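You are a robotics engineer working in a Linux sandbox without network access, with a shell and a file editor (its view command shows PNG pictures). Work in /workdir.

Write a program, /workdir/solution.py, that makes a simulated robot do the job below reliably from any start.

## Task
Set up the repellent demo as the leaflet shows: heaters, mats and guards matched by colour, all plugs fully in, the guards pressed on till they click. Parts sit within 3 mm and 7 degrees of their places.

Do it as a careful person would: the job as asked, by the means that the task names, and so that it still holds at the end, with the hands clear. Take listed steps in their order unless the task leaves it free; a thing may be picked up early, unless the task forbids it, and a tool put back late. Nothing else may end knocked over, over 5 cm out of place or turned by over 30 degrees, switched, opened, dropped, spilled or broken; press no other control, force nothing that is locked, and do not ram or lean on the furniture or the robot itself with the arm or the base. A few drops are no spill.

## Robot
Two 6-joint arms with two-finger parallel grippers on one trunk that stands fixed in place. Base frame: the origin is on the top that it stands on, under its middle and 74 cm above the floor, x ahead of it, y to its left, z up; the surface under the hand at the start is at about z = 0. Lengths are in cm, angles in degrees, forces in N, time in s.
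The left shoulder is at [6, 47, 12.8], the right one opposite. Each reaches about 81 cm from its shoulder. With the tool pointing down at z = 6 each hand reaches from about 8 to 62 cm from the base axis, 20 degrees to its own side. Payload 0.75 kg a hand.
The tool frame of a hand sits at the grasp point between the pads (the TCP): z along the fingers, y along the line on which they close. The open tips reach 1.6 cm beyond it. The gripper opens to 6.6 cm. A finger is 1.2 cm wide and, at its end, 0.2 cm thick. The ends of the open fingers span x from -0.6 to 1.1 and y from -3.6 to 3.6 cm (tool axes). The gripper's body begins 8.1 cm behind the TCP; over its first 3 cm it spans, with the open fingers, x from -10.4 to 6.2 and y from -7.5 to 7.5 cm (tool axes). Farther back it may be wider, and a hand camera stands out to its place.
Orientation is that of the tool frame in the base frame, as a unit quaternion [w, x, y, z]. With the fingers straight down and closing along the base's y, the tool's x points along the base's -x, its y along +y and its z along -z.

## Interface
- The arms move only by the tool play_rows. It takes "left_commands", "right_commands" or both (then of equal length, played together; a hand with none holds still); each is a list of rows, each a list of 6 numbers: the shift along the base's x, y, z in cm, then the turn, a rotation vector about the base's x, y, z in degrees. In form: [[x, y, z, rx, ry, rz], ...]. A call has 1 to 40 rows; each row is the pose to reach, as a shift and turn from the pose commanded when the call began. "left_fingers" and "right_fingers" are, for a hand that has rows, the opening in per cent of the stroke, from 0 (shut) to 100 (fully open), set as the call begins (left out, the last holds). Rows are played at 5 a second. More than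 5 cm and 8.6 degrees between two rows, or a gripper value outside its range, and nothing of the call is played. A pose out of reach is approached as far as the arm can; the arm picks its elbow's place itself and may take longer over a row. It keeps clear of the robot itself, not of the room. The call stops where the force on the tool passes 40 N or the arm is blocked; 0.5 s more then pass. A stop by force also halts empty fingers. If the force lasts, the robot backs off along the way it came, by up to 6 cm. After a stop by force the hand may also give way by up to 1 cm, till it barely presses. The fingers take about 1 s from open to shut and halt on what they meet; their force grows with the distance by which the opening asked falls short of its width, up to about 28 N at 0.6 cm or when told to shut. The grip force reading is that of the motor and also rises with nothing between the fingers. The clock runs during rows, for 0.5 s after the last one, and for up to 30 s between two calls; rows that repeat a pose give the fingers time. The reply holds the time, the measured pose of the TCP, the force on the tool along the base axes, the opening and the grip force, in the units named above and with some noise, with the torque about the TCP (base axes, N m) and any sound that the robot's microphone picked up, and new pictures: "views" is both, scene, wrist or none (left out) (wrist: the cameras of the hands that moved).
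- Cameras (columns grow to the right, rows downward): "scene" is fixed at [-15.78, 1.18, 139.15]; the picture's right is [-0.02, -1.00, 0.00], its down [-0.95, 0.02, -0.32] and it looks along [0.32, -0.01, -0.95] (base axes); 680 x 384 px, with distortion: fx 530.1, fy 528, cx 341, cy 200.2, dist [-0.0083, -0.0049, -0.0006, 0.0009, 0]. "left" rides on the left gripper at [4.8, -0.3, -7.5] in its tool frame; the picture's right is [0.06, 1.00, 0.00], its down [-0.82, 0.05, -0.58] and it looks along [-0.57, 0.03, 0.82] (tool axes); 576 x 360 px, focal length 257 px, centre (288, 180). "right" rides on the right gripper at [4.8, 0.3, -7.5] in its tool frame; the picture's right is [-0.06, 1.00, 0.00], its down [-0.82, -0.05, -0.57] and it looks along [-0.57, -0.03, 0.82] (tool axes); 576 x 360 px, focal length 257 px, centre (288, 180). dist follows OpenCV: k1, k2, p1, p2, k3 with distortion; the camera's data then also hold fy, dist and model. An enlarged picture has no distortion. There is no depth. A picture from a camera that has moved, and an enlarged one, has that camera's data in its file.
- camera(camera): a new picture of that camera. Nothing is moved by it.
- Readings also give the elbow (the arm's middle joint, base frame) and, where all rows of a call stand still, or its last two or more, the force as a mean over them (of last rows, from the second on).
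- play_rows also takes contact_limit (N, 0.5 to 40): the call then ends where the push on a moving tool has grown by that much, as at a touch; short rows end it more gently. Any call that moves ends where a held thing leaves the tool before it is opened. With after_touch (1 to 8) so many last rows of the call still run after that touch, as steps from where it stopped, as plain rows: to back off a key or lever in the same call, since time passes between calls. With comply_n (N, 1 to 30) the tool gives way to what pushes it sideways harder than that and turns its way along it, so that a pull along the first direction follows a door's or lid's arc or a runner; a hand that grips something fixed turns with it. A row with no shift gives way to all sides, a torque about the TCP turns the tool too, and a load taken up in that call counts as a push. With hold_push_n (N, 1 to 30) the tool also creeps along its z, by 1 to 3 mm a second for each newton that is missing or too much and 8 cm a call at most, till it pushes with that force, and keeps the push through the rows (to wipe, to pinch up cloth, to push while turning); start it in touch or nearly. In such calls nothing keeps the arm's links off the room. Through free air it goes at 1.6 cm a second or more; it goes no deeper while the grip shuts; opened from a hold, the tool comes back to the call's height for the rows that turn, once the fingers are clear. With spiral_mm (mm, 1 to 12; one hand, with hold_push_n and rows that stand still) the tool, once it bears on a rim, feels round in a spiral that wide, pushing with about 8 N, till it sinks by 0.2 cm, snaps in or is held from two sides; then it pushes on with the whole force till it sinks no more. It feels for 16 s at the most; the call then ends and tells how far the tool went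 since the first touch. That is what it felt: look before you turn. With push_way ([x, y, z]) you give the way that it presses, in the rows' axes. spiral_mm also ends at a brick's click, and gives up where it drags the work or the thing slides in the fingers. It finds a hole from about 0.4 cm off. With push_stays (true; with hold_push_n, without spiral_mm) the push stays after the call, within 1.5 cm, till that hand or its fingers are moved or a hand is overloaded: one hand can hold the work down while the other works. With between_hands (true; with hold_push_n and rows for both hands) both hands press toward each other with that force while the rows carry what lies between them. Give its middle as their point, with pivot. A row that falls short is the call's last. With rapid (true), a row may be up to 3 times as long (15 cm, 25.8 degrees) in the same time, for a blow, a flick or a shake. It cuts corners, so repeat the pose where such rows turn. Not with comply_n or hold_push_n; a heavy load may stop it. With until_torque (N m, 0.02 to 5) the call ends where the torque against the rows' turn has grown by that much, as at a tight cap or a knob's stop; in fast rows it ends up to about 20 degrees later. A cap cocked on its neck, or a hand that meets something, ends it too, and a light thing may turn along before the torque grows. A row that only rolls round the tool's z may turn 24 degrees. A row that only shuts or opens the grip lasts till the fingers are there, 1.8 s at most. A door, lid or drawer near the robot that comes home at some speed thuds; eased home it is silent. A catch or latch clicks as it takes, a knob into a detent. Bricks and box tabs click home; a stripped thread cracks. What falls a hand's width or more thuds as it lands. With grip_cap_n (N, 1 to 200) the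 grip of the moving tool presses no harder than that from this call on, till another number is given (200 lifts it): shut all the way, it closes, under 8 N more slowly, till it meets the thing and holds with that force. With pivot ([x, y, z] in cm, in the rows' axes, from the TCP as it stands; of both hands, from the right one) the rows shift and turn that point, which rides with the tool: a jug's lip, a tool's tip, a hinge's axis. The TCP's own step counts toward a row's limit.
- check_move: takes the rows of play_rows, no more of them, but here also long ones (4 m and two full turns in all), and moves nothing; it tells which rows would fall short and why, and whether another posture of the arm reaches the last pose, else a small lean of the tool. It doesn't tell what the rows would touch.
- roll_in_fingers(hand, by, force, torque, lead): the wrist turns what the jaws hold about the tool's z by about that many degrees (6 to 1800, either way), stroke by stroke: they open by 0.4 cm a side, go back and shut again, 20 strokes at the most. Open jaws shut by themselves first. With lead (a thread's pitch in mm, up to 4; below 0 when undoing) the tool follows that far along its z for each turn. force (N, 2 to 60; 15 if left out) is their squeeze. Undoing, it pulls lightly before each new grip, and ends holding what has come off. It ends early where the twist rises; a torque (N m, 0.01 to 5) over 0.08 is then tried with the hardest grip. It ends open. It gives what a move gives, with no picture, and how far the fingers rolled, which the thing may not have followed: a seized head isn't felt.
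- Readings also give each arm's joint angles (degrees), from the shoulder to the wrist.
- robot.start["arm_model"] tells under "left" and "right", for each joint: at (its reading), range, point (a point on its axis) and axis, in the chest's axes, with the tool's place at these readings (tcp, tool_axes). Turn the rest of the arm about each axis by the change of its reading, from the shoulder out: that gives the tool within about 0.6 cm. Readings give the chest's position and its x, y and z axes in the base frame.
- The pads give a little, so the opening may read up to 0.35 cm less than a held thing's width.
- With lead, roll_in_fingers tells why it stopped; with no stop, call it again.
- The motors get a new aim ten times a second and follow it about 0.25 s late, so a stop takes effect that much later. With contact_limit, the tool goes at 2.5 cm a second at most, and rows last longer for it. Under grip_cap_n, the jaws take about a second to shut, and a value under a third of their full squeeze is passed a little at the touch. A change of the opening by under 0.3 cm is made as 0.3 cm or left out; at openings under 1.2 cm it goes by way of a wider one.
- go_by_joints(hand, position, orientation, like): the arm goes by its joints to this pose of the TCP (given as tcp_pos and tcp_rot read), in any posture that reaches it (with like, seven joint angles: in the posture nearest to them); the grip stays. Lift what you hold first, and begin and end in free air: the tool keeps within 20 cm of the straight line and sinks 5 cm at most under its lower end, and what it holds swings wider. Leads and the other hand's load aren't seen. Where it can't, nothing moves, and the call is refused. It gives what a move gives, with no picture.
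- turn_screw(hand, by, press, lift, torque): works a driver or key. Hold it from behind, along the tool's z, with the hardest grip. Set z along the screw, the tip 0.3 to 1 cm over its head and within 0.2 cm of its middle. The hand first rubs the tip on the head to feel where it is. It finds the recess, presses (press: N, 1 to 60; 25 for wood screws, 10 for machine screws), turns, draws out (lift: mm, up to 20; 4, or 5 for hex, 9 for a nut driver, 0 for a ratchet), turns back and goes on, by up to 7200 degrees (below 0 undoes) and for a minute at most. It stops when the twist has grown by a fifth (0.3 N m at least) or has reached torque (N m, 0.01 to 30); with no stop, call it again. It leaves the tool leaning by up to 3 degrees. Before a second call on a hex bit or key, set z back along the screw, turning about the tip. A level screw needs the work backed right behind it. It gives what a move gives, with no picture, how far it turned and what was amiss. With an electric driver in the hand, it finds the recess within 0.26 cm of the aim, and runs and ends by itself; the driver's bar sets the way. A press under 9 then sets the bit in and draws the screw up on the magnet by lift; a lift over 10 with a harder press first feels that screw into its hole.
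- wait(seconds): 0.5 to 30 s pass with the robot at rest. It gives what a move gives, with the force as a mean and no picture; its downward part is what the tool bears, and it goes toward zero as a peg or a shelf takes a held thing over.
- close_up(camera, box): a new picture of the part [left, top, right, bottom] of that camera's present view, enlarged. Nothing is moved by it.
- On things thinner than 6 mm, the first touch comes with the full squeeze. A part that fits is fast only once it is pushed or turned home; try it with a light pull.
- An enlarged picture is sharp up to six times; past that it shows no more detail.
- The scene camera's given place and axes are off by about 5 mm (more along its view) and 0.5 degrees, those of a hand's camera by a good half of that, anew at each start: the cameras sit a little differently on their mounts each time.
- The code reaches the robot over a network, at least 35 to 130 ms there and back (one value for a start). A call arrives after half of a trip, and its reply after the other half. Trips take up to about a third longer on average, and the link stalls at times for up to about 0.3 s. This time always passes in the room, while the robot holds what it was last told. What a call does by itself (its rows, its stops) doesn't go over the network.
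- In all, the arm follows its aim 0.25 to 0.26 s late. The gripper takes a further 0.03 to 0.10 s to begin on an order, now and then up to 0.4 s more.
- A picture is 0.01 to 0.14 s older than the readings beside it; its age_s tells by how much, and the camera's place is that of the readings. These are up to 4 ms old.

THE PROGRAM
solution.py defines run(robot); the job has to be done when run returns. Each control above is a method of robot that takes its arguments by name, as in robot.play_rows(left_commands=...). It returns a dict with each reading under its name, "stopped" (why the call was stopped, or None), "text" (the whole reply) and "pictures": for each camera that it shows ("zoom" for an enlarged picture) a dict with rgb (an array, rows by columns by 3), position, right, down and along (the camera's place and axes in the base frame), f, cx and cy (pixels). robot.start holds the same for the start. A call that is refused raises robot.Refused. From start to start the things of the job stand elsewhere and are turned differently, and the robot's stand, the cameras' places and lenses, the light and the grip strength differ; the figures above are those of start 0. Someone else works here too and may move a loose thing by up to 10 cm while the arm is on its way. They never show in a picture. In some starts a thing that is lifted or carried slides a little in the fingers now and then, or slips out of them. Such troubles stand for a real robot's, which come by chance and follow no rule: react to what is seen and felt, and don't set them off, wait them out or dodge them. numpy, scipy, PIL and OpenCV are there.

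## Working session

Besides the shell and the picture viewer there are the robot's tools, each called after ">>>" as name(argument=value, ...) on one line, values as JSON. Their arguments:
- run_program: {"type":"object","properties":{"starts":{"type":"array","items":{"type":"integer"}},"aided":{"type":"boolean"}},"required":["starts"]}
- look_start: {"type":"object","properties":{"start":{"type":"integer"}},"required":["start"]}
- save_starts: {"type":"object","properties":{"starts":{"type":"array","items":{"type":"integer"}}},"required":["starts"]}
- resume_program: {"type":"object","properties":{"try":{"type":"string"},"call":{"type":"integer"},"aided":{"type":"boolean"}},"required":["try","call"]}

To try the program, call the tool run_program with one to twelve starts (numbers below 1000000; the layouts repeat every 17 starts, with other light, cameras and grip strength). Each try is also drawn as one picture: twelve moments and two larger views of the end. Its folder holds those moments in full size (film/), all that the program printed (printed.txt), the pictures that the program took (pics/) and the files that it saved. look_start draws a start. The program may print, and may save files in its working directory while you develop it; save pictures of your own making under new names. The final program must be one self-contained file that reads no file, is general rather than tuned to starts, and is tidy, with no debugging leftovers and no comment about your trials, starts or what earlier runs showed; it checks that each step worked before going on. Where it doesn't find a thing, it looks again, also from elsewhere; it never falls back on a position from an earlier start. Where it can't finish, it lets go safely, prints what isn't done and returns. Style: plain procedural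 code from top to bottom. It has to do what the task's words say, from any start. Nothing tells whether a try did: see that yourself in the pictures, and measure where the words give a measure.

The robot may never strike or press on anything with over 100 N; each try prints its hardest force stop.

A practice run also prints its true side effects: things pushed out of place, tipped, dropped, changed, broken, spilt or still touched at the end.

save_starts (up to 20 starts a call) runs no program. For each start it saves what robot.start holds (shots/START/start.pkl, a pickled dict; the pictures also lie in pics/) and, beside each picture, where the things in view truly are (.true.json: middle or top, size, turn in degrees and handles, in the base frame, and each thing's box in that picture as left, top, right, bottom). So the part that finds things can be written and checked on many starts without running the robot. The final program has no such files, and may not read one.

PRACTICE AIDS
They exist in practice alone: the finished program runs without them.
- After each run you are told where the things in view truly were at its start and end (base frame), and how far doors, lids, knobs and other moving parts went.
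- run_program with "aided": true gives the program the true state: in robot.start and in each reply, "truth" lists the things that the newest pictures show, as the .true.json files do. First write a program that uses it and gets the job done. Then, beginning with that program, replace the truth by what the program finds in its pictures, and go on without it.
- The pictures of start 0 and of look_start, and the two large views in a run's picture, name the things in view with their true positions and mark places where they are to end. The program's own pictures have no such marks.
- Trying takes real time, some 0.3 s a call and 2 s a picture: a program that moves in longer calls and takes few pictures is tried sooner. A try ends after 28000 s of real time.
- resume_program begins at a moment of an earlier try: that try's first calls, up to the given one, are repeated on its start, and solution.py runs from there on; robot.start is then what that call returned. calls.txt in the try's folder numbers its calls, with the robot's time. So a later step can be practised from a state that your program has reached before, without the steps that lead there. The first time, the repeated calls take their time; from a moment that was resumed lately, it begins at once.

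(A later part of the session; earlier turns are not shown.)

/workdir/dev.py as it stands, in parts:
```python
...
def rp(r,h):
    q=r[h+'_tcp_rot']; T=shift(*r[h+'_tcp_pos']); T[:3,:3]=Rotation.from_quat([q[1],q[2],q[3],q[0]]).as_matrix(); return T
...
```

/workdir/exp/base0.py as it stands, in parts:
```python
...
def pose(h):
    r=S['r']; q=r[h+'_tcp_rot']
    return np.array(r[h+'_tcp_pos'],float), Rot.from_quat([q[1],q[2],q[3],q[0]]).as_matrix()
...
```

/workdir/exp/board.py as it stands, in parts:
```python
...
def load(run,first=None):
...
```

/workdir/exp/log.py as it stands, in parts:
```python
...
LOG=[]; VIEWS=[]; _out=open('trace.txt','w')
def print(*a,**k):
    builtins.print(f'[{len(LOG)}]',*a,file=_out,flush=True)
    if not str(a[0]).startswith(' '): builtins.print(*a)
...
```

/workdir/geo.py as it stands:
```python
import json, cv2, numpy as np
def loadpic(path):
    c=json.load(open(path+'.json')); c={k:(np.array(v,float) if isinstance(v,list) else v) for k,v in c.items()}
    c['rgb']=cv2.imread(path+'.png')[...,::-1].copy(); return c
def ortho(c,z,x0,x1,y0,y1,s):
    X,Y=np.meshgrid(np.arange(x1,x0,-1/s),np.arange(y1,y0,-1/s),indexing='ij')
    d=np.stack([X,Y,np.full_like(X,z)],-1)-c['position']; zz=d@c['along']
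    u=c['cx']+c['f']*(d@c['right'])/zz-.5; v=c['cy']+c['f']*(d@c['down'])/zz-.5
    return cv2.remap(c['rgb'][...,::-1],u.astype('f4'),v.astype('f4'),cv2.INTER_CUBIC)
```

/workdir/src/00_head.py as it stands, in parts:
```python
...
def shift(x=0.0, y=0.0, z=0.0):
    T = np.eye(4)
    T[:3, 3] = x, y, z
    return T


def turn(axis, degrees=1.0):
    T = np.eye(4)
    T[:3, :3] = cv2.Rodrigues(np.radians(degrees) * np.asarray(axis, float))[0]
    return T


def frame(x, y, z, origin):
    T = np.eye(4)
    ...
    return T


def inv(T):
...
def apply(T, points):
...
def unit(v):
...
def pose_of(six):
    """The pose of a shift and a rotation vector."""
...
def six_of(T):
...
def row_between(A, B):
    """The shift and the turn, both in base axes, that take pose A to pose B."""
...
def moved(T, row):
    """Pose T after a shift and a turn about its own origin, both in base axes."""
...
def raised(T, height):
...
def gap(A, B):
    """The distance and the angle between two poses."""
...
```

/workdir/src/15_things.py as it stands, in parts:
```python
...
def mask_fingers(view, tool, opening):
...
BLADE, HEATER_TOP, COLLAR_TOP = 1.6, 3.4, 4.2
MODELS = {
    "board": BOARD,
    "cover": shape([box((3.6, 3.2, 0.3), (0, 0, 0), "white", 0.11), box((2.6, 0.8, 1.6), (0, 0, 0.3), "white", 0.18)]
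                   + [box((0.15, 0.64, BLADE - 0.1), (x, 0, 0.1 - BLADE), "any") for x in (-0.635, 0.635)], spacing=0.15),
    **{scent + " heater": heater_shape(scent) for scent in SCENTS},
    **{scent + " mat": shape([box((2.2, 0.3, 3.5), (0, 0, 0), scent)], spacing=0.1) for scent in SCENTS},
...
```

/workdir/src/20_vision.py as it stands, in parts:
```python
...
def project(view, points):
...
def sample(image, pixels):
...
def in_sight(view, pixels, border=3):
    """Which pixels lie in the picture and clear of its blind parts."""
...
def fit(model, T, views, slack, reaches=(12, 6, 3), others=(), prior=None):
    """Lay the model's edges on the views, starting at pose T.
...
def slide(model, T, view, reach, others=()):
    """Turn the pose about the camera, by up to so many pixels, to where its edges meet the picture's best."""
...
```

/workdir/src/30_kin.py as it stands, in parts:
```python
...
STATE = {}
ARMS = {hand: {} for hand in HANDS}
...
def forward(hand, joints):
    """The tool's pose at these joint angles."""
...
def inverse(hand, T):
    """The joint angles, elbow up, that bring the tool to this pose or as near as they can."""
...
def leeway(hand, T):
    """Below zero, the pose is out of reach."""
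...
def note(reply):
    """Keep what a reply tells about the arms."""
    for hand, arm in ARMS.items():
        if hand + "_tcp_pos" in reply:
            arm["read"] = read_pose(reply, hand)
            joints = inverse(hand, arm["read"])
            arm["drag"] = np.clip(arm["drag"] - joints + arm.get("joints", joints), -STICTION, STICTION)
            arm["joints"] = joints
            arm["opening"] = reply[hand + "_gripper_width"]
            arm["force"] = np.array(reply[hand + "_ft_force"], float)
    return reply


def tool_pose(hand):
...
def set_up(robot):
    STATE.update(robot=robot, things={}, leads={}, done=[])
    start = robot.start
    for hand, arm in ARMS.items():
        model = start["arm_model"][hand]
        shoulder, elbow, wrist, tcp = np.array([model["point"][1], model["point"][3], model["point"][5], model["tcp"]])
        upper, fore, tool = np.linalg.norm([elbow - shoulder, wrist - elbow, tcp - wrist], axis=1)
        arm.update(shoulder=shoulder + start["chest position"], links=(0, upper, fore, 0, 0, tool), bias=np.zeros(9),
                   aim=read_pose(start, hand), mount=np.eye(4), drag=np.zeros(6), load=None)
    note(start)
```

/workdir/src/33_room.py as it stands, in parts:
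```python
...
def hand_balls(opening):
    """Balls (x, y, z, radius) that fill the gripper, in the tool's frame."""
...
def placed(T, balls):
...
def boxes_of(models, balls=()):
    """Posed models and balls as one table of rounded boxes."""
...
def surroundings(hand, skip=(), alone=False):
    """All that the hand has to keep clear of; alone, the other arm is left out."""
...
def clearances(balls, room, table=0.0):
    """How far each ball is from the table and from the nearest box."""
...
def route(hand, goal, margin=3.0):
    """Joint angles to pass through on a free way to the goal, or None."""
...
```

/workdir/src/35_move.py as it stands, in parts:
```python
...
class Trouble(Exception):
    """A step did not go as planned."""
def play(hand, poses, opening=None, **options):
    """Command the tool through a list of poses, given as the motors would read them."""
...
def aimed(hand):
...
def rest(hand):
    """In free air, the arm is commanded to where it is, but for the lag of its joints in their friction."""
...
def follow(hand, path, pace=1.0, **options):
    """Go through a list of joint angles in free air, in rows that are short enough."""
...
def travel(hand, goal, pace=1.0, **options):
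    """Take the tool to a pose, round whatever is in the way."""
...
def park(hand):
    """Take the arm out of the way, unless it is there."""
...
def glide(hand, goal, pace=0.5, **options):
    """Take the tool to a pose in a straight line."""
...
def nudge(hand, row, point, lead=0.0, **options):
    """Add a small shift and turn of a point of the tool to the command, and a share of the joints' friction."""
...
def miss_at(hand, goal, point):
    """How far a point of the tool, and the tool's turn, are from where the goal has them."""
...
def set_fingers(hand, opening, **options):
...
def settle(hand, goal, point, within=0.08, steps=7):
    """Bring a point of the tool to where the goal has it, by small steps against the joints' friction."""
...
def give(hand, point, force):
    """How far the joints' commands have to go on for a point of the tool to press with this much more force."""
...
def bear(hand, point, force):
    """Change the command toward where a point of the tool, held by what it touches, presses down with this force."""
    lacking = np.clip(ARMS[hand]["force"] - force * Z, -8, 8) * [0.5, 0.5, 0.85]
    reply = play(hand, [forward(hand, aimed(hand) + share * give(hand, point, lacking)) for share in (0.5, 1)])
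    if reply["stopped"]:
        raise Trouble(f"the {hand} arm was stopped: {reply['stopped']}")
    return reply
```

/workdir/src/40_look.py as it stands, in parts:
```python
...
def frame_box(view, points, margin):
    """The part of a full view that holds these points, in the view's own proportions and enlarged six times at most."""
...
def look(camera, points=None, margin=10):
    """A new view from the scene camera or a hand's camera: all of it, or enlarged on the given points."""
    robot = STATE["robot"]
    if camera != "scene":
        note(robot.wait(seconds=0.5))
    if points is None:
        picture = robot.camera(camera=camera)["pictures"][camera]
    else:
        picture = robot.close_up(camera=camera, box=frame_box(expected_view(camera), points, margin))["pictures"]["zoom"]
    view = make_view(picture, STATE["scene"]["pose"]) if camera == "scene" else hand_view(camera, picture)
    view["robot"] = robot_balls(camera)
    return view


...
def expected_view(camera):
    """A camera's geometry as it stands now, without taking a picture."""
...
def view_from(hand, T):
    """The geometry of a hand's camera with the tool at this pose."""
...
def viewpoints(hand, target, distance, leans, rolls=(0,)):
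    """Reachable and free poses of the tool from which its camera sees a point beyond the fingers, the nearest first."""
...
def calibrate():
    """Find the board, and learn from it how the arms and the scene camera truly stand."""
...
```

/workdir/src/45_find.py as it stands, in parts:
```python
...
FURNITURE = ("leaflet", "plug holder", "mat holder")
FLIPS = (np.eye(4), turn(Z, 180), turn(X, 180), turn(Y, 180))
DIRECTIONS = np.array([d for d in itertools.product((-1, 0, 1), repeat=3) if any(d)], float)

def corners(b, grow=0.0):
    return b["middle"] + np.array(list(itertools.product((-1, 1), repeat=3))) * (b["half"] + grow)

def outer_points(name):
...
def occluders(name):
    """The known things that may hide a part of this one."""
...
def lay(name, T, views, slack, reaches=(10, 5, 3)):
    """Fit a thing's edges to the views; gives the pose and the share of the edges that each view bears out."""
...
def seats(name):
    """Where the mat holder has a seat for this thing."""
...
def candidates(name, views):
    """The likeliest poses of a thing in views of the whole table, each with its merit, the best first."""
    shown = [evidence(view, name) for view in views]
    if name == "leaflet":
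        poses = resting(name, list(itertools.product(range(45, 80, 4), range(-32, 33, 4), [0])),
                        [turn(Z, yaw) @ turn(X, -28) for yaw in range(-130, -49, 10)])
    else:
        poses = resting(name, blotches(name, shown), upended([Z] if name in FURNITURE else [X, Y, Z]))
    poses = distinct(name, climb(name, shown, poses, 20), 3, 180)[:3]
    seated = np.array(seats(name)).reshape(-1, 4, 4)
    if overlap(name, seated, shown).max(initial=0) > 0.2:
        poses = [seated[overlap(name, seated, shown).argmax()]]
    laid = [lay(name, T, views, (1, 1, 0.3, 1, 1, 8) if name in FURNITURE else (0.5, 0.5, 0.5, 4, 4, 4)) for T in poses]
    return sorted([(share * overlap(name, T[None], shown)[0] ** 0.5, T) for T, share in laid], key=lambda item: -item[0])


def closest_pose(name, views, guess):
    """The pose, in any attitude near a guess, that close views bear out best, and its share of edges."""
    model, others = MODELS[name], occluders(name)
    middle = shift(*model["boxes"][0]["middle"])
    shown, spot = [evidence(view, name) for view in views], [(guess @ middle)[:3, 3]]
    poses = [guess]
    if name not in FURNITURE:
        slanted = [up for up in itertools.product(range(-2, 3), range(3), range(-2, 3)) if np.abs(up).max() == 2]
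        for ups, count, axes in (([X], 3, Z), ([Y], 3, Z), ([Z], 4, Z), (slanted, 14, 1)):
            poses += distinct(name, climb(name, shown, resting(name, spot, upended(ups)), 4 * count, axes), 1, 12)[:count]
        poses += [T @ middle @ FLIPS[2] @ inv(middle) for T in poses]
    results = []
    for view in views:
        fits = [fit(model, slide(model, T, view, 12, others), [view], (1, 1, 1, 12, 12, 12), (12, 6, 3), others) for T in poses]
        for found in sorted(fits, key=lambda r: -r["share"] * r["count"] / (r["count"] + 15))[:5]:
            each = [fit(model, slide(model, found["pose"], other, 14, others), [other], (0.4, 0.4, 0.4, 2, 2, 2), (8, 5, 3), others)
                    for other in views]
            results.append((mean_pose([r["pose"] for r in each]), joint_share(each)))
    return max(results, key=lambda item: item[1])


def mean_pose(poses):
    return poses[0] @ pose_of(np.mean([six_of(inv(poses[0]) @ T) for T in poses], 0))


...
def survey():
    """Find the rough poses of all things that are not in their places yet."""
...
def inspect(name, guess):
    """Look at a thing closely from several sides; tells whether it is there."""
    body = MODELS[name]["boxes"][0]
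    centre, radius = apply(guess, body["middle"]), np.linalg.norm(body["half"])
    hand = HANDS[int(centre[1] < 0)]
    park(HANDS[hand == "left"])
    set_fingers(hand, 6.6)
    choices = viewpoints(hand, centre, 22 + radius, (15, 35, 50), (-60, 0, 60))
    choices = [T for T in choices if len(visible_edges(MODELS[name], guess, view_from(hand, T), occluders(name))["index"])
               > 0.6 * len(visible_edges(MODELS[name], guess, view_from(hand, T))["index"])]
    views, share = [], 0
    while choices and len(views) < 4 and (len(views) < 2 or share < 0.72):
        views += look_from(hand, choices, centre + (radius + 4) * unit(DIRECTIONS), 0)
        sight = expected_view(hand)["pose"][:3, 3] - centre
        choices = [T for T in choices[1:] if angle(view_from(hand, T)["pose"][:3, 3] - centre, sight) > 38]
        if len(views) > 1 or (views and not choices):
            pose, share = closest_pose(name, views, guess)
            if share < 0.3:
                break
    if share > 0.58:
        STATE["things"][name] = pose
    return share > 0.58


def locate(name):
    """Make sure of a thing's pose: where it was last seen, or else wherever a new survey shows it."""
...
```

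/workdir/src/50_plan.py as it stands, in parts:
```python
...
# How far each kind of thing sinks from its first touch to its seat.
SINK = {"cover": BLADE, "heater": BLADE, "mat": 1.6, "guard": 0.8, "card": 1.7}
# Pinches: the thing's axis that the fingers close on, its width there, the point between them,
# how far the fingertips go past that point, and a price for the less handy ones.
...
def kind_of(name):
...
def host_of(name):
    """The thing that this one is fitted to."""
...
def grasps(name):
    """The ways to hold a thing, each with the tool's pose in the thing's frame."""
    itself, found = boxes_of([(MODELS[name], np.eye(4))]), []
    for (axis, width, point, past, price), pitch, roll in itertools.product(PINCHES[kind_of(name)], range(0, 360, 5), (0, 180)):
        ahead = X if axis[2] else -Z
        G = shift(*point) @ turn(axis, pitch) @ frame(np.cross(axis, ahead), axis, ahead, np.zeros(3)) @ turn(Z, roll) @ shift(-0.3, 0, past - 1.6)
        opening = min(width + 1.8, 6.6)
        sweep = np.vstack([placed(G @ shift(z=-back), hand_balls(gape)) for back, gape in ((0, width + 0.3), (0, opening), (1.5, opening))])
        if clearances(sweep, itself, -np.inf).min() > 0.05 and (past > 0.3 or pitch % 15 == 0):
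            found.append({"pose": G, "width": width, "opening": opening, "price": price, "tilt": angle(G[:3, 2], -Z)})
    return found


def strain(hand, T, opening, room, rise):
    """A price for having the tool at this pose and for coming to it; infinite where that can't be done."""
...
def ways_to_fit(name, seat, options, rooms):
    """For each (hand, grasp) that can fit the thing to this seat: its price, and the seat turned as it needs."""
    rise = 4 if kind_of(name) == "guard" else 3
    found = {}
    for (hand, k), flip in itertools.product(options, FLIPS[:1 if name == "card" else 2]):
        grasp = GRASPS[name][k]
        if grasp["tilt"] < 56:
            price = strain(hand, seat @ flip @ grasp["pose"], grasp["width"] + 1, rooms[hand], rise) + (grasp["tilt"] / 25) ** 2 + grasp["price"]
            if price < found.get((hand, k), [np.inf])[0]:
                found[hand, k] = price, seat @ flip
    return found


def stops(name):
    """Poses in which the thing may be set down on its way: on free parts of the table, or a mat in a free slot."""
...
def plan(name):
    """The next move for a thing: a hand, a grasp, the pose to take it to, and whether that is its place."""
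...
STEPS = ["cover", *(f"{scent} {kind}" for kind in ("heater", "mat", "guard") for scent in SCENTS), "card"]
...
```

```bash
cd /workdir && python3 - <<'E'
import re
p='src/45_find.py'; s=open(p).read()
s=s.replace('''    poses = [guess]
    if name not in FURNITURE:
        slanted''','''    poses, slack = [guess], (1, 1, 0.3, 1, 1, 12)
    if name != "card":
        slack = (1, 1, 1, 12, 12, 12)
        slanted''')
s=s.replace('''[view], (1, 1, 1, 12, 12, 12), (12, 6, 3), others) for T in poses]''','''[view], slack, (12, 6, 3), others) for T in poses]''')
s=s.replace('''def mean_pose(poses):''','''def righted(name, T, views):
    """Of the poses that look alike, the one with a mat's or the card's top up and the card's print to the front."""
    middle = shift(*MODELS[name]["boxes"][0]["middle"])
    if name.endswith(("mat", "card")) and T[2, 2] < 0:
        T = T @ middle @ FLIPS[2] @ inv(middle)
    if name == "card":
        face, vote = apply(T, list(itertools.product(np.linspace(-6.5, 6.5, 20), [0], np.linspace(5, 11, 12)))), 0
        for view in views:
            dark, bright = np.percentile(sample(view["light"], project(view, face)[None]), (30, 93))
            vote -= unit(apply(inv(T @ middle), view["pose"][:3, 3]))[1] ** 3 * np.clip(bright / dark - 1.9, -0.6, 0.6)
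        T = T @ FLIPS[int(vote < 0)]
    return T


def mean_pose(poses):''')
s=s.replace('''    views, share = [], 0
    while choices''','''    choices.sort(key=lambda T: np.abs(unit((view_from(hand, T)["pose"][:3, 3] - centre) @ guess[:3, :3])).min() < 0.3)
    views, share = [], 0
    while choices''')
s=s.replace('''        STATE["things"][name] = pose
''','''        STATE["things"][name] = righted(name, pose, views)
''')
s=s.replace('''    laid = [lay(name, T, views, (1, 1, 0.3, 1, 1, 8) if name in FURNITURE else (0.5, 0.5, 0.5, 4, 4, 4)) for T in poses]
''','''    standing = name in FURNITURE or (name == "card" and len(poses) == 1 and poses[0][2, 2] > 0.98)
    laid = [lay(name, T, views, (1, 1, 0.02, 0.1, 0.1, 8) if standing else (0.5, 0.5, 0.5, 4, 4, 4)) for T in poses]
''')
s=s.replace('''DIRECTIONS = np.array([d for d in itertools.product((-1, 0, 1), repeat=3) if any(d)], float)

def''','''DIRECTIONS = np.array([d for d in itertools.product((-1, 0, 1), repeat=3) if any(d)], float)


def''')
open(p,'w').write(s)

p='src/50_plan.py'; s=open(p).read()
s=s.replace('"mat": 1.6, "guard": 0.8','"mat": 1.95, "guard": 0.8')
s=s.replace('''found.append({"pose": G, "width"''','''found.append({"pose": G, "axis": axis, "width"''')
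open(p,'w').write(s)

p='src/30_kin.py'; s=open(p).read()
s=s.replace('''    """Keep what a reply tells about the arms."""
''','''    """Keep what a reply tells about the arms, and count the clicks that were heard."""
    STATE["clicks"] += any(word in str(reply.get("heard")) for word in ("snap", "click"))
''')
s=s.replace("leads={}, done=[])","leads={}, done=[], clicks=0)")
open(p,'w').write(s)
E
cat > src/60_handle.py <<'E'

# ---------------------------------------------------------------- handling

TIP = np.array([0.3, 0, 1.6])
TOUCH, HARDEST = 10, 35
CLICKING = ("cover", "heater", "guard")
# Where the shut fingers can press on a thing, in its own frame.
TOPS = {"cover": (0, 0, 1.9), "heater": (0, 1.4, HEATER_TOP), "guard": (0, 0, 2.9)}
# The places at which an opening is felt for, one after the other, in the seat's frame.
SEARCH = 0.14 * np.array([(0, 0), (0, 0), (0, 1), (0, -1), (1, 0), (-1, 0), (1, 1), (-1, -1), (1, -1), (-1, 1)])


def other_hand(hand):
    return HANDS[hand == "left"]


def refit(name, starts, views, slack, others, reach=16):
    """A thing's pose near one of the given ones, found by its edges."""
    model = MODELS[name]
    fits = [fit(model, start, views, slack, (10, 5, 3), others, T)
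            for T in starts for start in [T] + [slide(model, T, view, reach, others) for view in views]]
    return max(fits, key=lambda r: r["count"] * r["share"])


def confirm(hand, name):
    """Look at a thing that lies before the hand, and correct its pose."""
    things = STATE["things"]
    view = look(hand, apply(things[name], outer_points(name)), 40)
    found = refit(name, [things[name]], [view], (0.4, 0.4, 0.4, 2, 2, 2), occluders(name), 36)
    print("   confirm", view["id"], round(found["share"], 2), row_between(things[name], found["pose"]))  #DBG
    if found["share"] < 0.5 or found["count"] < 12:
        raise Trouble(f"the {name} is not where it was")
    things[name] = found["pose"]


def holding(hand):
    """Whether the fingers still have what they took."""
    arm = ARMS[hand]
    return bool(arm["load"]) and arm["opening"] > arm["grasp"]["width"] - min(0.6, 0.75 * arm["grasp"]["width"])


def check_hold(hand):
    if not holding(hand):
        raise Trouble(f"the {ARMS[hand]['load']} slipped out of the fingers")


def first_in_reach(hand, poses):
    return next((T for T in poses if leeway(hand, T) > 0), poses[-1])


def take(hand, name, grasp):
    """Pick a thing up."""
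    arm, things = ARMS[hand], STATE["things"]
    park(other_hand(hand))
    set_fingers(hand, grasp["opening"])
    before = things[name] @ grasp["pose"] @ shift(z=-3.5)
    travel(hand, first_in_reach(hand, [before @ shift(z=-3.5), raised(before, 3), before]))
    confirm(hand, name)
    glide(hand, things[name] @ grasp["pose"] @ shift(z=-3.5))
    confirm(hand, name)
    goal = things[name] @ grasp["pose"]
    for back, within in ((2.5, 0.2), (0.5, 0.15)):
        glide(hand, goal @ shift(z=-back))
        settle(hand, goal @ shift(z=-back), TIP, within, 3)
    settle(hand, goal, TIP)
    print("   at grasp", miss_at(hand, goal, TIP), arm["force"])  #DBG
    play(hand, [arm["aim"]] * 8, 0)
    print("   closed", arm["opening"], miss_at(hand, goal, TIP), arm["force"])  #DBG
    if abs(arm["opening"] - grasp["width"] + 0.1) > min(0.45, grasp["width"] / 2):
        set_fingers(hand, grasp["opening"])
        raise Trouble(f"the {name} was not gripped as planned")
    astray = six_of(inv(goal) @ tool_pose(hand)) * [1, 0, 1, 0, 1, 0]
    arm.update(load=name, grasp=grasp, grip=inv(grasp["pose"] @ pose_of(astray)))
    del things[name]
    for height in (0.8, 2, 3.5):
        glide(hand, raised(goal, height), 0.3)
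    print("   lifted", arm["opening"], arm["force"])  #DBG
    check_hold(hand)


def post_watch(hand, points):
    """Bring the other hand to where its camera sees the points from the side; gives the cameras that see them."""
    watcher = other_hand(hand)
    spot, size = (points.min(0) + points.max(0)) / 2, np.ptp(points, axis=0).max()
    own = expected_view(hand)["pose"][:3, 3] - spot
    room = boxes_of([(MODELS[name], T) for name, T in STATE["things"].items()], placed(tool_pose(hand), hand_balls(ARMS[hand]["opening"])))
    choices = []
    for T in [T for distance in (17, 25, 33) for T in viewpoints(watcher, spot, distance + size, (45, 57, 68), (-40, 0, 40))]:
        view = view_from(watcher, T)
        sight = view["pose"][:3, 3] - spot
        line = np.linspace([*(spot + 3.5 * unit(sight)), 0.6], [*(spot + sight), 0.6], 25)
        if clearances(line, room).min() > 0:
            choices.append((abs(unit(sight) @ unit(own)) + np.linalg.norm(sight) / 60 - 0.5 * abs(unit(sight) @ tool_pose(hand)[:3, 1])
                            - 3 * in_sight(view, project(view, points), 10).mean(), T))
    for _, T in sorted(choices, key=lambda item: item[0])[:8]:
        way = route(watcher, T, 4)
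        if way:
            follow(watcher, way)
            return [hand, watcher]
    return [hand]


def views_on(host, cameras, name, pose, seat):
    """Views of a thing at its seat, each camera's place corrected by how it sees the host."""
    things, views = STATE["things"], []
    points = np.vstack([apply(pose, outer_points(name)), apply(seat, 3.5 * unit(DIRECTIONS))])
    for camera in cameras:
        view = look(camera, points, 25)
        others = [other for other in occluders(host) if other[0] is not MODELS[name]] + [(MODELS[name], pose)]
        found = refit(host, [things[host]], [view], (0.4, 0.4, 0.4, 0.6, 0.6, 1.5), others, 30)
        print("    host", view["id"], round(found["share"], 2), round(found["count"]), row_between(seat, found["pose"] @ inv(things[host]) @ seat))  #DBG
        view["fix"] = things[host] @ inv(found["pose"])
        view["pose"] = view["fix"] @ view["pose"]
        if views:
            mask_fingers(view, views[0]["fix"] @ views[0]["tool"], ARMS[cameras[0]]["opening"])
        views.append(view)
    return views


def sight(hand, cameras, host, seat):
    """See how the held thing stands to its host; gives the pose of the tool that would have it in its seat."""
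    arm = ARMS[hand]
    name = arm["load"]
    views = views_on(host, cameras, name, tool_pose(hand) @ arm["grip"], seat)
    check_hold(hand)
    tool, slack = views[0]["fix"] @ tool_pose(hand), (0.3, 0.3, 0.3, 4, 4, 4)
    found = refit(name, [tool @ arm["grip"]], views, slack, occluders(name))
    if found["share"] < 0.66:
        slid = [tool @ shift(*TIP) @ turn(Y, degrees) @ shift(z=out) @ shift(*-TIP) @ arm["grip"]
                for degrees in range(-24, 25, 8) for out in (-0.4, 0, 0.5)]
        found = max(found, refit(name, slid, views, slack, occluders(name), 24), key=lambda r: r["count"] * r["share"])
    print("    held", round(found["share"], 2), round(found["count"]), "slid", row_between(tool @ arm["grip"], found["pose"]), "off", row_between(seat, found["pose"]))  #DBG
    STATE.setdefault("dbg", []).append((name, host, [(v["id"], v["pose"]) for v in views], found["pose"], STATE["things"][host]))  #DBG
    if found["share"] > 0.4:
        arm["grip"] = inv(tool) @ found["pose"]
    return inv(views[0]["fix"]) @ seat @ inv(arm["grip"])


def lower(hand, goal, point, until, guided=-np.inf):
    """Go down toward the goal in small steps, to the given height over it or till something resists.

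    Under the height from which the thing is guided by its seat, the tool yields to the side. Gives the height that is left.
    """
    arm = ARMS[hand]
    for _ in range(60):
        miss = miss_at(hand, goal, point)
        if -miss[2] < until or arm["force"][2] > TOUCH:
            break
        step = 0.12 if np.linalg.norm(miss[:2]) < 0.1 or -miss[2] < guided else 0.05
        nudge(hand, np.r_[0.7 * miss[:2], -step, 0.3 * miss[3:]], point, 0.4 * (arm["force"][2] < 4))
        if -miss[2] < guided:
            goal = moved(goal @ shift(*point), -miss * [0.4, 0.4, 0, 0.3, 0.3, 0.3]) @ shift(*-point)
        print("     lower", miss_at(hand, goal, point), arm["force"])  #DBG
    return -miss_at(hand, goal, point)[2]


def push(hand, point, most, clicks):
    """Press down, harder and harder up to a force, till more than so many clicks have been heard; then ease off."""
    start, force = apply(tool_pose(hand), point), TOUCH
    for _ in range(16):
        sunk = (start - apply(tool_pose(hand), point))[2]
        if STATE["clicks"] > clicks or sunk > 1.2 or ARMS[hand]["force"][2] > most - 1:
            break
        force = min(max(force, ARMS[hand]["force"][2]) + 4, most + 1)
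        reply = bear(hand, point, force)
        print("     push", round(force), round(sunk, 2), ARMS[hand]["force"], reply.get("heard"))  #DBG
        if reply["stopped"]:
            break
    for _ in range(8):
        if ARMS[hand]["force"][2] > 5:
            bear(hand, point, 1)


def let_go(hand):
    """Open the fingers and back away from the thing."""
    arm = ARMS[hand]
    STATE["things"][arm["load"]] = tool_pose(hand) @ arm["grip"]
    arm["load"] = None
    play(hand, [arm["aim"]] * 5, min(arm["grasp"]["width"] + 1.2, 6.6))
    rest(hand)
    glide(hand, tool_pose(hand) @ shift(z=-3.5), 0.4)


def set_down(hand, pose):
    """Put the held thing on the table."""
    goal = pose @ inv(ARMS[hand]["grip"])
    travel(hand, first_in_reach(hand, [raised(goal, 5), raised(goal, 3.5)]), 0.7)
    check_hold(hand)
    glide(hand, raised(goal, 1.8))
    settle(hand, raised(goal, 1.0), TIP, 0.15)
    lower(hand, goal, TIP, -1.0, 0.3)
    check_hold(hand)
    let_go(hand)


def enter(hand, cameras, host, seat):
    """Lower the held thing into its seat, feeling about for it where it doesn't go in; gives the point that leads."""
    arm = ARMS[hand]
    kind = kind_of(arm["load"])
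    goal = sight(hand, cameras, host, seat)
    for x, y in SEARCH:
        point = apply(arm["grip"], -BLADE * Z if kind in ("heater", "cover") else 0 * Z)
        settle(hand, raised(goal, ABOVE[kind] + 0.8), point, 0.12)
        lower(hand, goal, point, SINK[kind] + 0.6)
        goal = sight(hand, cameras, host, seat)
        lower(hand, shift(*seat[:3, :2] @ (x, y)) @ goal, point, -0.6, SINK[kind] - 0.3)
        goal = sight(hand, cameras, host, seat)
        if -miss_at(hand, goal, point)[2] < SINK[kind] - 0.4:
            return point
        print("  blocked", miss_at(hand, goal, point))  #DBG
        bear(hand, point, 0)
        rest(hand)
        glide(hand, raised(tool_pose(hand), 1.2), 0.3)
    raise Trouble(f"the {arm['load']} doesn't go in")


def insert(hand, host, seat):
    """Fit the held thing into its seat on the host and let go of it; gives the cameras that see it."""
    arm = ARMS[hand]
    name, clicks = arm["load"], STATE["clicks"]
    kind, goal = kind_of(name), seat @ inv(arm["grip"])
    travel(hand, first_in_reach(hand, [raised(goal, ABOVE[kind] + height) for height in (3.2, 2.4, 1.4)]), 0.7)
    check_hold(hand)
    glide(hand, raised(goal, ABOVE[kind] + 1.4))
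    cameras = post_watch(hand, np.vstack([apply(raised(seat, height), outer_points(name)) for height in (1, ABOVE[kind] + 1)]))
    point = enter(hand, cameras, host, seat)
    push(hand, point, HARDEST if kind in CLICKING else TOUCH + 4, clicks)
    let_go(hand)
    return cameras


def press(name):
    """Press a thing home with the shut fingers."""
    seat, clicks = STATE["things"][name], STATE["clicks"]
    rooms = {hand: surroundings(hand, [name], alone=True) for hand in HANDS}
    choices = [(hand, lean, seat @ flip @ shift(*TOPS[kind_of(name)]) @ turn(Z, yaw) @ turn(Y, 180 - lean) @ shift(*-TIP))
               for hand in HANDS for flip in FLIPS[:2] for yaw in range(0, 360, 30) for lean in range(-45, 46, 15)]
    prices = [strain(hand, T, 0, rooms[hand], 3.5) + (lean / 15) ** 2 for hand, lean, T in choices]
    if min(prices) == np.inf:
        raise Trouble(f"there is no way to press the {name}")
    hand, _, goal = choices[np.argmin(prices)]
    park(other_hand(hand))
    set_fingers(hand, 0)
    travel(hand, first_in_reach(hand, [raised(goal, 5), raised(goal, 3.5)]))
    glide(hand, raised(goal, 2))
    goal = inv(views_on("board", [hand], name, seat, seat)[0]["fix"]) @ goal
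    settle(hand, raised(goal, 0.8), TIP, 0.12)
    lower(hand, goal, TIP, -0.6, 0.2)
    push(hand, TIP, HARDEST + 2, clicks)
    rest(hand)
    glide(hand, raised(tool_pose(hand), 3.5), 0.4)
    return [hand]


def height_in_seat(name, host, seat, cameras):
    """How far a thing that has been let go of is seen to stand above its seat."""
    views = views_on(host, cameras, name, seat, seat)
    found = refit(name, [seat, raised(seat, 0.6)], views, (0.2, 0.2, 0.3, 2, 2, 2), occluders(name))
    off = row_between(seat, found["pose"])
    print("  seated", name, round(found["share"], 2), off, "clicks", STATE["clicks"])  #DBG
    STATE.setdefault("dbg", []).append((name, host, [(v["id"], v["pose"]) for v in views], found["pose"], STATE["things"][host]))  #DBG
    if found["share"] < 0.45 or np.linalg.norm(off[:2]) > 0.4 or np.linalg.norm(off[3:]) > 7:
        raise Trouble(f"the {name} is not seen in its seat")
    STATE["things"][name] = raised(seat, max(off[2], 0))
    return off[2]


def place(name):
    """Bring a thing to its place, by way of other places where it has to be gripped anew."""
    things = STATE["things"]
    for _ in range(4):
        locate(name)
        hand, grasp, goal, final = plan(name)
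        print(name, hand, "width", grasp["width"], "tilt", round(grasp["tilt"]), "final", final, round(STATE["price"], 1), "call", len(LOG))  #DBG
        take(hand, name, grasp)
        if final:
            break
        if kind_of(name) == "mat":
            insert(hand, min(STATE["done"], key=lambda host: gap(things[host], goal)[0]), goal)
        else:
            set_down(hand, goal)
    else:
        raise Trouble(f"the {name} could not be brought within reach of its place")
    clicks = STATE["clicks"]
    height = height_in_seat(name, host_of(name), goal, insert(hand, host_of(name), goal))
    if kind_of(name) in CLICKING and STATE["clicks"] == clicks:
        print("no click", name)  #DBG
        height = height_in_seat(name, host_of(name), goal, press(name))
    if height > 0.35:
        raise Trouble(f"the {name} is not fully in")
    things[name] = goal
    STATE["done"].append(name)
E
cat > src/70_run.py <<'E'


# ---------------------------------------------------------------- the job

def clear_hands():
    """Put down whatever is held, and take both arms out of the way."""
    for hand, arm in ARMS.items():
        rest(hand)
        if not holding(hand):
            arm["load"] = None
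        if tool_pose(hand)[2, 3] < 14 or arm["load"]:
            glide(hand, first_in_reach(hand, [raised(tool_pose(hand), 4), tool_pose(hand) @ shift(z=-4)]), 0.4)
    for hand, arm in ARMS.items():
        if arm["load"]:
            park(other_hand(hand))
            set_down(hand, spare_place(hand))
    for hand in HANDS:
        park(hand)
        set_fingers(hand, 6.6)


def spare_place(hand):
    """A pose in which the held thing can be left."""
    arm = ARMS[hand]
    name, room = arm["load"], surroundings(hand, alone=True)
    poses = seats(name) + stops(name)
    prices = [strain(hand, T @ inv(arm["grip"]), arm["grasp"]["opening"], room, 3.5) for T in poses]
    return poses[np.argmin(prices)]


def run(robot):
    set_up(robot)
    calibrate()
    survey()
    for name in STEPS:
        for _ in range(4):
            try:
                place(name)
                break
            except Trouble as trouble:
                print(f"Trying again: {trouble}.")
                clear_hands()
        else:
            break
    clear_hands()
    print("Not done:", [name for name in STEPS if name not in STATE["done"]])
E
python3 - <<'E'
p='/workdir/src/50_plan.py'; s=open(p).read()
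s=s.replace('''# Pinches:''','''# How high over its seat each kind of thing is clear of what it is fitted to.
ABOVE = {**SINK, "guard": 2.5}
# Pinches:''')
s=s.replace('''    rise = 4 if kind_of(name) == "guard" else 3
''','''    rise = ABOVE[kind_of(name)] + 1.4
''')
s=s.replace('''"axis": axis, ''','')
open(p,'w').write(s)
p='/workdir/src/35_move.py'; s=open(p).read()
s=s.replace('''    reply = play(hand, [forward(hand, aimed(hand) + share * give(hand, point, lacking)) for share in (0.5, 1)])
    if reply["stopped"]:
        raise Trouble(f"the {hand} arm was stopped: {reply['stopped']}")
    return reply
''','''    return play(hand, [forward(hand, aimed(hand) + share * give(hand, point, lacking)) for share in (0.5, 1)])

''')
open(p,'w').write(s)
p='/workdir/src/40_look.py'; s=open(p).read()
s=s.replace('''        picture = robot.camera(camera=camera)["pictures"][camera]
    else:
        picture = robot.close_up(camera=camera, box=frame_box(expected_view(camera), points, margin))["pictures"]["zoom"]''','''        picture = robot.camera(camera=camera)["pictures"][camera]
    else:
        picture = robot.close_up(camera=camera, box=frame_box(expected_view(camera), points, margin))["pictures"]["zoom"]''')
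open(p,'w').write(s)
E
cat > exp/none.py <<'E'
E
./build exp/none.py; ./par tmp/t1.py
```

```text
1720 solution.py
18 llea 60/0.7 phol 82/0.2 mhol 30/1.0 ccar 61/0.3 lhea 58/0.4 ihea 60/0.4 rhea 72/0.5 lgua 70/0.2 igua 79/0.2 rgua 76/0.2 lmat 74/0.3 imat 64/0.4 rmat 63/0.4 ccov 37/0.2
20 llea 55/2.2!! phol 77/0.8 mhol 62/1.2 ccar 56/1.1 lhea 75/0.5 ihea 76/0.7 rhea 48/0.2 lgua 72/1.0 igua 71/1.1 rgua 82/0.8 lmat 64/1.2 imat 45/1.2 rmat 55/1.5 ccov 44/0.6
23 llea 67/1.1 phol 80/0.5 mhol 66/0.5 ccar 38/0.6 lhea 72/0.5 ihea 80/1.1 rhea 57/0.7 lgua 63/0.6 igua 63/0.5 rgua 72/0.5 lmat 54/0.6 imat 47/0.5 rmat 54/0.6 ccov 31/0.3
28 llea 61/1.4 phol 73/0.3 mhol 62/0.3 ccar 63/0.2 lhea 66/0.3 ihea 80/0.7 rhea 81/0.1 lgua 76/0.2 igua 72/0.2 rgua 85/0.2 lmat 61/0.3 imat 52/0.3 rmat 59/0.3 ccov 22/1.1
32 llea 71/0.3 phol 66/0.8 mhol 61/0.4 ccar 54/0.3 lhea 52/0.7 ihea 60/1.3 rhea 76/0.6 lgua 81/0.3 igua 76/0.3 rgua 83/0.4 lmat 55/0.2 imat 51/0.3 rmat 63/0.3 ccov 70/0.5
19 llea 54/0.9 phol 53/0.8 mhol 69/0.1 ccar 58/0.1 lhea 80/0.5 ihea 57/0.3 rhea 69/0.3 lgua 84/0.1 igua 85/0.1 rgua 74/0.2 lmat 54/0.1 imat 60/0.1 rmat 58/0.1 ccov 69/0.0
22 llea 63/0.8 phol 70/0.4 mhol 70/0.6 ccar 51/0.5 lhea 39/0.4 ihea 52/0.3 rhea 19/41.3!! lgua 77/0.4 igua 81/0.6 rgua 34/41.1!! lmat 49/0.8 imat 57/0.7 rmat 62/0.7 ccov 56/0.7
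26 llea 59/0.9 phol 54/0.9 mhol 34/1.2 ccar 41/0.3 lhea 31/0.1 ihea 60/0.4 rhea 50/0.2 lgua 36/0.6 igua 75/0.1 rgua 70/0.2 lmat 34/10.4!! imat 17/9.1!! rmat 54/8.1!! ccov 58/0.5
31 llea 50/1.5!! phol 58/0.6 mhol 66/0.8 ccar 54/0.7 lhea 57/0.3 ihea 80/0.8 rhea 79/0.6 lgua 73/0.8 igua 74/0.8 rgua 87/0.7 lmat 55/0.7 imat 58/0.8 rmat 61/0.7 ccov 65/0.6
33 llea 65/0.9 phol 56/0.2 mhol 60/0.5 ccar 58/0.5 lhea 69/0.8 ihea 66/0.1 rhea 57/0.7 lgua 69/0.6 igua 84/0.6 rgua 81/0.7 lmat 55/0.4 imat 56/0.5 rmat 53/0.4 ccov 32/0.2
```

>>> run_program(starts=[34,36,39], aided=true)

```text
start 34: the program ran to its end; ended at 1478 s after 1027 calls; force stops 1, the hardest at 40 N; side effects: none; picture: runs/017_start34/film.png
truly, at the start (base frame, cm): lemon repellent mat middle [35.2, -37.6, 3.3], turned -80.0 degrees; iris repellent mat middle [33.3, -26.8, 3.3], turned -80.0 degrees; rose repellent mat middle [34.2, -32.2, 3.3], turned -80.0 degrees; scent card middle [40.5, -31.1, 6.7], turned -80.0 degrees; lemon heater middle [19.9, 18.0, 2.2], turned -177.0 degrees; lemon guard middle [24.7, -22.5, 0.9], turned -27.0 degrees; iris heater middle [48.1, 21.8, 2.2], turned -177.0 degrees; iris guard middle [6.6, -28.7, 0.9], turned 64.0 degrees; rose heater middle [21.5, 35.7, 2.2], turned 20.0 degrees; rose guard middle [7.5, -18.0, 0.9], turned -10.0 degrees; socket cover middle [46.9, -3.3, 1.8], turned -2.0 degrees; mat holder middle [37.0, -31.7, 1.3], turned -80.0 degrees; plug holder middle [32.0, 30.0, 1.2], turned -90.0 degrees; leaflet middle [64.9, -3.6, 13.3], turned -92.0 degrees
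truly, at the end (base frame, cm): iris repellent mat middle [32.0, 3.9, 8.2], turned 88.0 degrees; rose repellent mat middle [32.0, -11.7, 8.2], turned -92.0 degrees; scent card middle [40.2, -31.4, 6.7], turned -80.0 degrees; lemon heater middle [32.0, 11.7, 5.5], turned 90.0 degrees; lemon guard middle [32.0, 11.7, 9.1], turned 90.0 degrees; iris heater middle [32.0, 3.9, 5.5], turned -90.0 degrees; iris guard middle [6.6, -28.7, 0.9], turned 64.0 degrees; rose heater middle [32.0, -11.7, 5.5], turned -90.0 degrees; rose guard middle [7.5, -18.0, 0.9], turned -10.0 degrees; socket cover middle [32.0, -3.9, 4.4], turned 90.0 degrees; mat holder middle [36.7, -32.0, 1.3], turned -80.0 degrees; plug holder middle [32.0, 30.0, 1.2], turned -90.0 degrees
cover right width 0.8 tilt 15 final True 1.8 call 91
lemon heater left width 5.2 tilt 45 final True 4.8 call 189
iris heater left width 5.2 tilt 100 final False 6.6 call 275
iris heater right width 5.2 tilt 30 final True 2.7 call 332
rose heater left width 5.2 tilt 90 final False 6.8 call 422
Trying again: the left arm was stopped: out of reach.
rose heater left width 5.2 tilt 95 final False 6.7 call 443
rose heater right width 5.2 tilt 30 final True 2.8 call 481
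lemon mat right width 0.3 tilt 35 final True 3.9 call 560
iris mat right width 0.3 tilt 15 final True 3.4 call 641
rose mat right width 0.3 tilt 5 final True 4.1 call 717
Trying again: the right arm was stopped: stopped in row 1 (right hand): the force on the tool passed its limit at 40 N (the readings are from after the stop); the commanded pose is now the measured one.
rose mat right width 0.3 tilt 0 final True 1.8 call 741
lemon guard right width 3.6 tilt 90 final False 10.9 call 826
lemon guard left width 3.6 tilt 35 final True 4.8 call 876
iris guard right width 3.6 tilt 40 final True 5.5 call 968
Trying again: the right arm was stopped: out of reach.
iris guard right width 3.6 tilt 40 final True 5.4 call 984
Trying again: the right arm was stopped: out of reach.
iris guard right width 3.6 tilt 40 final True 5.4 call 1000
Trying again: the right arm was stopped: out of reach.
iris guard right width 3.6 tilt 40 final True 5.3 call 1016
Trying again: the right arm was stopped: out of reach.
Not done: ['iris guard', 'rose guard', 'card']

start 36: the program ran to its end; ended at 2303 s after 1840 calls; force stops 0; side effects: none; picture: runs/017_start36/film.png
truly, at the start (base frame, cm): lemon repellent mat middle [35.7, -50.2, 3.3], turned -113.0 degrees; iris repellent mat middle [40.0, -40.1, 3.3], turned -113.0 degrees; rose repellent mat middle [37.9, -45.2, 3.3], turned -113.0 degrees; scent card middle [43.7, -47.6, 6.7], turned -113.0 degrees; lemon heater middle [11.8, 2.7, 2.2], turned 71.0 degrees; lemon guard middle [26.4, -38.0, 1.5], turned -87.0 degrees; iris heater middle [53.2, 21.5, 2.2], turned -131.0 degrees; iris guard middle [26.7, -59.0, 0.9], turned -44.0 degrees; rose heater middle [37.8, 27.8, 2.2], turned 142.0 degrees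; rose guard middle [9.6, -31.0, 0.9], turned -9.0 degrees; socket cover middle [26.2, -9.9, 2.6], turned -28.0 degrees; plug holder middle [32.0, 15.0, 1.2], turned -90.0 degrees; leaflet middle [56.1, -10.1, 13.3], turned -87.0 degrees; mat holder middle [40.5, -46.2, 1.3], turned -113.0 degrees
truly, at the end (base frame, cm): lemon repellent mat middle [32.0, -3.3, 8.2], turned -90.0 degrees; scent card middle [38.3, -15.0, 7.1], turned -90.0 degrees; lemon heater middle [32.0, -3.3, 5.5], turned -90.0 degrees; lemon guard middle [32.0, -3.3, 9.1], turned 90.0 degrees; iris heater middle [32.0, -11.1, 5.5], turned -90.0 degrees; iris guard middle [32.0, -11.1, 9.1], turned 90.0 degrees; rose heater middle [32.0, -26.7, 5.5], turned -90.0 degrees; rose guard middle [32.0, -26.7, 9.1], turned -91.0 degrees; socket cover middle [32.0, -18.9, 4.4], turned -90.0 degrees; mat holder middle [40.4, -46.2, 1.3], turned -112.0 degrees
cover right width 0.8 tilt 0 final True 0.9 call 97
lemon heater right width 5.2 tilt 100 final False 6.8 call 171
lemon heater right width 5.2 tilt 30 final True 2.9 call 222
iris heater left width 5.2 tilt 90 final False 6.6 call 307
iris heater right width 5.2 tilt 30 final True 2.6 call 354
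Trying again: the right arm was stopped: stopped in row 5 (right hand): the held thing left the tool; the commanded pose is now the measured one.
iris heater right width 5.2 tilt 50 final True 6.4 call 439
rose heater left width 5.2 tilt 85 final False 6.9 call 530
rose heater right width 5.2 tilt 30 final True 2.5 call 577
lemon mat right width 0.3 tilt 5 final True 2.3 call 662
iris mat right width 0.3 tilt 35 final True 3.7 call 742
rose mat right width 0.3 tilt 0 final True 3.1 call 824
lemon guard right width 3.6 tilt 5 final True 1.1 call 910
iris guard right width 3.6 tilt 35 final True 5.3 call 1007
rose guard right width 3.6 tilt 95 final False 9.1 call 1111
rose guard right width 3.6 tilt 35 final True 5.1 call 1155
Trying again: the rose guard doesn't go in.
rose guard right width 3.6 tilt 0 final True 0.9 call 1643
card right width 0.3 tilt 0 final True 0.4 call 1768
Not done: []

start 39: the program ran to its end; ended at 1266 s after 471 calls; force stops 0; side effects: none; picture: runs/017_start39/film.png
truly, at the start (base frame, cm): lemon repellent mat middle [40.3, -40.3, 3.3], turned -85.0 degrees; iris repellent mat middle [39.3, -29.4, 3.3], turned -85.0 degrees; rose repellent mat middle [39.8, -34.9, 3.3], turned -85.0 degrees; scent card middle [46.1, -34.3, 6.7], turned -85.0 degrees; lemon heater middle [16.0, 23.2, 2.2], turned -91.0 degrees; lemon guard middle [10.2, -21.4, 0.9], turned -47.0 degrees; iris heater middle [44.8, 18.3, 2.2], turned -149.0 degrees; iris guard middle [19.6, -31.4, 0.9], turned -180.0 degrees; rose heater middle [27.5, 34.5, 3.7], turned -90.0 degrees; rose guard middle [19.4, -6.6, 0.9], turned -32.0 degrees; socket cover middle [47.0, 40.4, 1.8], turned -112.0 degrees; plug holder middle [32.0,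 30.0, 1.2], turned -90.0 degrees; leaflet middle [65.2, 3.4, 13.3], turned -104.0 degrees; mat holder middle [42.6, -34.6, 1.3], turned -85.0 degrees
truly, at the end (base frame, cm): lemon repellent mat middle [40.3, -40.3, 3.3], turned -85.0 degrees; iris repellent mat middle [39.3, -29.4, 3.3], turned -85.0 degrees; rose repellent mat middle [39.8, -34.9, 3.3], turned -85.0 degrees; scent card middle [46.1, -34.3, 6.7], turned -85.0 degrees; lemon heater middle [16.0, 23.2, 2.2], turned -91.0 degrees; lemon guard middle [10.2, -21.4, 0.9], turned -47.0 degrees; iris heater middle [44.8, 18.3, 2.2], turned -149.0 degrees; iris guard middle [19.6, -31.4, 0.9], turned -180.0 degrees; rose heater middle [27.5, 34.5, 3.7], turned -90.0 degrees; rose guard middle [19.4, -6.6, 0.9], turned -32.0 degrees; socket cover middle [52.1, 32.1, 1.4], turned -46.0 degrees; mat holder middle [42.6, -34.6, 1.3], turned -85.0 degrees; plug holder middle [32.0, 30.0, 1.2], turned -90.0 degrees
cover left width 0.8 tilt 10 final True 1.3 call 90
Trying again: the cover is not where it was.
Trying again: the cover was not found.
Trying again: the cover was not found.
Trying again: the cover was not found.
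Not done: ['cover', 'lemon heater', 'iris heater', 'rose heater', 'lemon mat', 'iris mat', 'rose mat', 'lemon guard', 'iris guard', 'rose guard', 'card']
```

```bash
cd /workdir
cat > tmp/stops.py <<'E'
from dev import *
class R: pass
r=R(); r.start=pickle.load(open('shots/9/start.pkl','rb')); set_up(r)
run=sys.argv[1]
L=pickle.load(open(run+'/log.pkl','rb'))
for i,(n,kw,r) in enumerate(L):
    if r.get('stopped') or 'out of reach' in r['text']:
        h='left' if 'left_commands' in kw else 'right'
        print(i+1,h,len(kw[h+'_commands']),[l[:330] for l in r['text'].split('\n') if 'reach' in l or 'stopp' in l],'\n   pos',r[h+'_tcp_pos'],r[h+'_joint angles'],inverse(h,rp(r,h)),r[h+'_ft_force'],'last row',np.array(kw[h+'_commands'][-1]))
E
./py tmp/stops.py runs/017_start34; grep -v "lower\|host" runs/017_start34/trace.txt | awk -F'[][]' '$2>=715 && $2<=745 || $2>=965 && $2<=985' | cut -c1-200
```

```text
432 left 2 ["left hand out of reach, approached as far as the arm can: row 2 (row 2: the arm would meet the robot's body; short by 0.5 cm and 0.0 degrees)"] 
   pos [20.04, 35.53, 3.85] [36.3, -20.4, 0.0, 150.2, 3.5, 50.4, -120.0] [-36.3   -9.14 138.96  -3.5   50.43 119.92] [0.8, -0.3, 4.4] last row [-0.04  0.01 -1.99  0.48 -0.37  0.39]
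733 right 1 ['stopped in row 1 (right hand): the force on the tool passed its limit at 40 N (the readings are from after the stop); the commanded pose is now the measured one'] 
   pos [34.18, -31.13, 5.66] [28.0, 0.2, 0.0, 124.9, 2.9, 50.0, -74.0] [ 27.99  11.47 113.63   2.93  50.03 -74.11] [-2.0, -0.9, 6.3] last row [-0.23 -0.07 -0.26 -0.22  0.65 -0.1 ]
973 right 3 ["right hand out of reach, approached as far as the arm can: row 2 (row 2: the arm would meet the robot's body; short by 1.0 cm and 1.0 degrees)"] 
   pos [11.02, -30.5, 5.09] [27.8, -5.3, 0.0, 150.5, 40.4, 71.2, -151.7] [  27.77    6.06  139.23   40.39   71.23 -151.7 ] [0.7, -0.2, 4.0] last row [-2.61  1.15 -3.01 -0.75  2.39  0.93]
989 right 4 ["right hand out of reach, approached as far as the arm can: row 3 (row 3: the arm would meet the robot's body; short by 1.0 cm and 1.0 degrees)"] 
   pos [10.97, -30.33, 5.19] [27.6, -5.3, 0.0, 150.7, 41.2, 71.3, -151.9] [  27.62    6.01  139.41   41.18   71.33 -151.84] [0.9, 0.4, 3.9] last row [-2.47  0.84 -3.23 -2.14  2.36  1.83]
1005 right 3 ["right hand out of reach, approached as far as the arm can: row 2 (row 2: the arm would meet the robot's body; short by 1.1 cm and 1.0 degrees)"] 
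   pos [11.17, -30.36, 5.21] [27.4, -4.9, 0.0, 150.3, 41.0, 71.6, -152.6] [  27.27    6.3   139.06   40.93   71.59 -152.58] [1.9, -0.9, 3.4] last row [-2.66  0.78 -3.13 -2.02  2.3   1.25]
1021 right 4 ["right hand out of reach, approached as far as the arm can: row 3 (row 3: the arm would meet the robot's body; short by 1.2 cm and 1.0 degrees)"] 
   pos [11.17, -30.5, 5.09] [27.1, -5.0, 0.0, 150.5, 40.8, 71.4, -152.9] [  26.98    6.36  139.27   40.74   71.35 -152.91] [-0.4, -0.1, 3.4] last row [-2.73  1.04 -3.22 -2.07  1.99  1.61]
[717] rose mat right width 0.3 tilt 5 final True 4.1 call 717
[721]    confirm 129 0.87 [-0.24  0.27  0.06 -0.52  2.53  0.35]
[724]    confirm 130 0.88 [-0.05  0.08 -0.04 -0.08  0.35  0.03]
[733] Trying again: the right arm was stopped: stopped in row 1 (right hand): the force on the tool passed its limit at 40 N (the readings are from after the stop); the commanded pose is now the measu
[741] rose mat right width 0.3 tilt 0 final True 1.8 call 741
[745]    confirm 132 0.89 [ 0.01  0.02 -0.07  0.18  1.2  -0.57]
[968] iris guard right width 3.6 tilt 40 final True 5.5 call 968
[972]    confirm 160 0.94 [ 0.03 -0.13  0.06 -0.15  0.51  0.26]
[973] Trying again: the right arm was stopped: out of reach.
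[984] iris guard right width 3.6 tilt 40 final True 5.4 call 984
```

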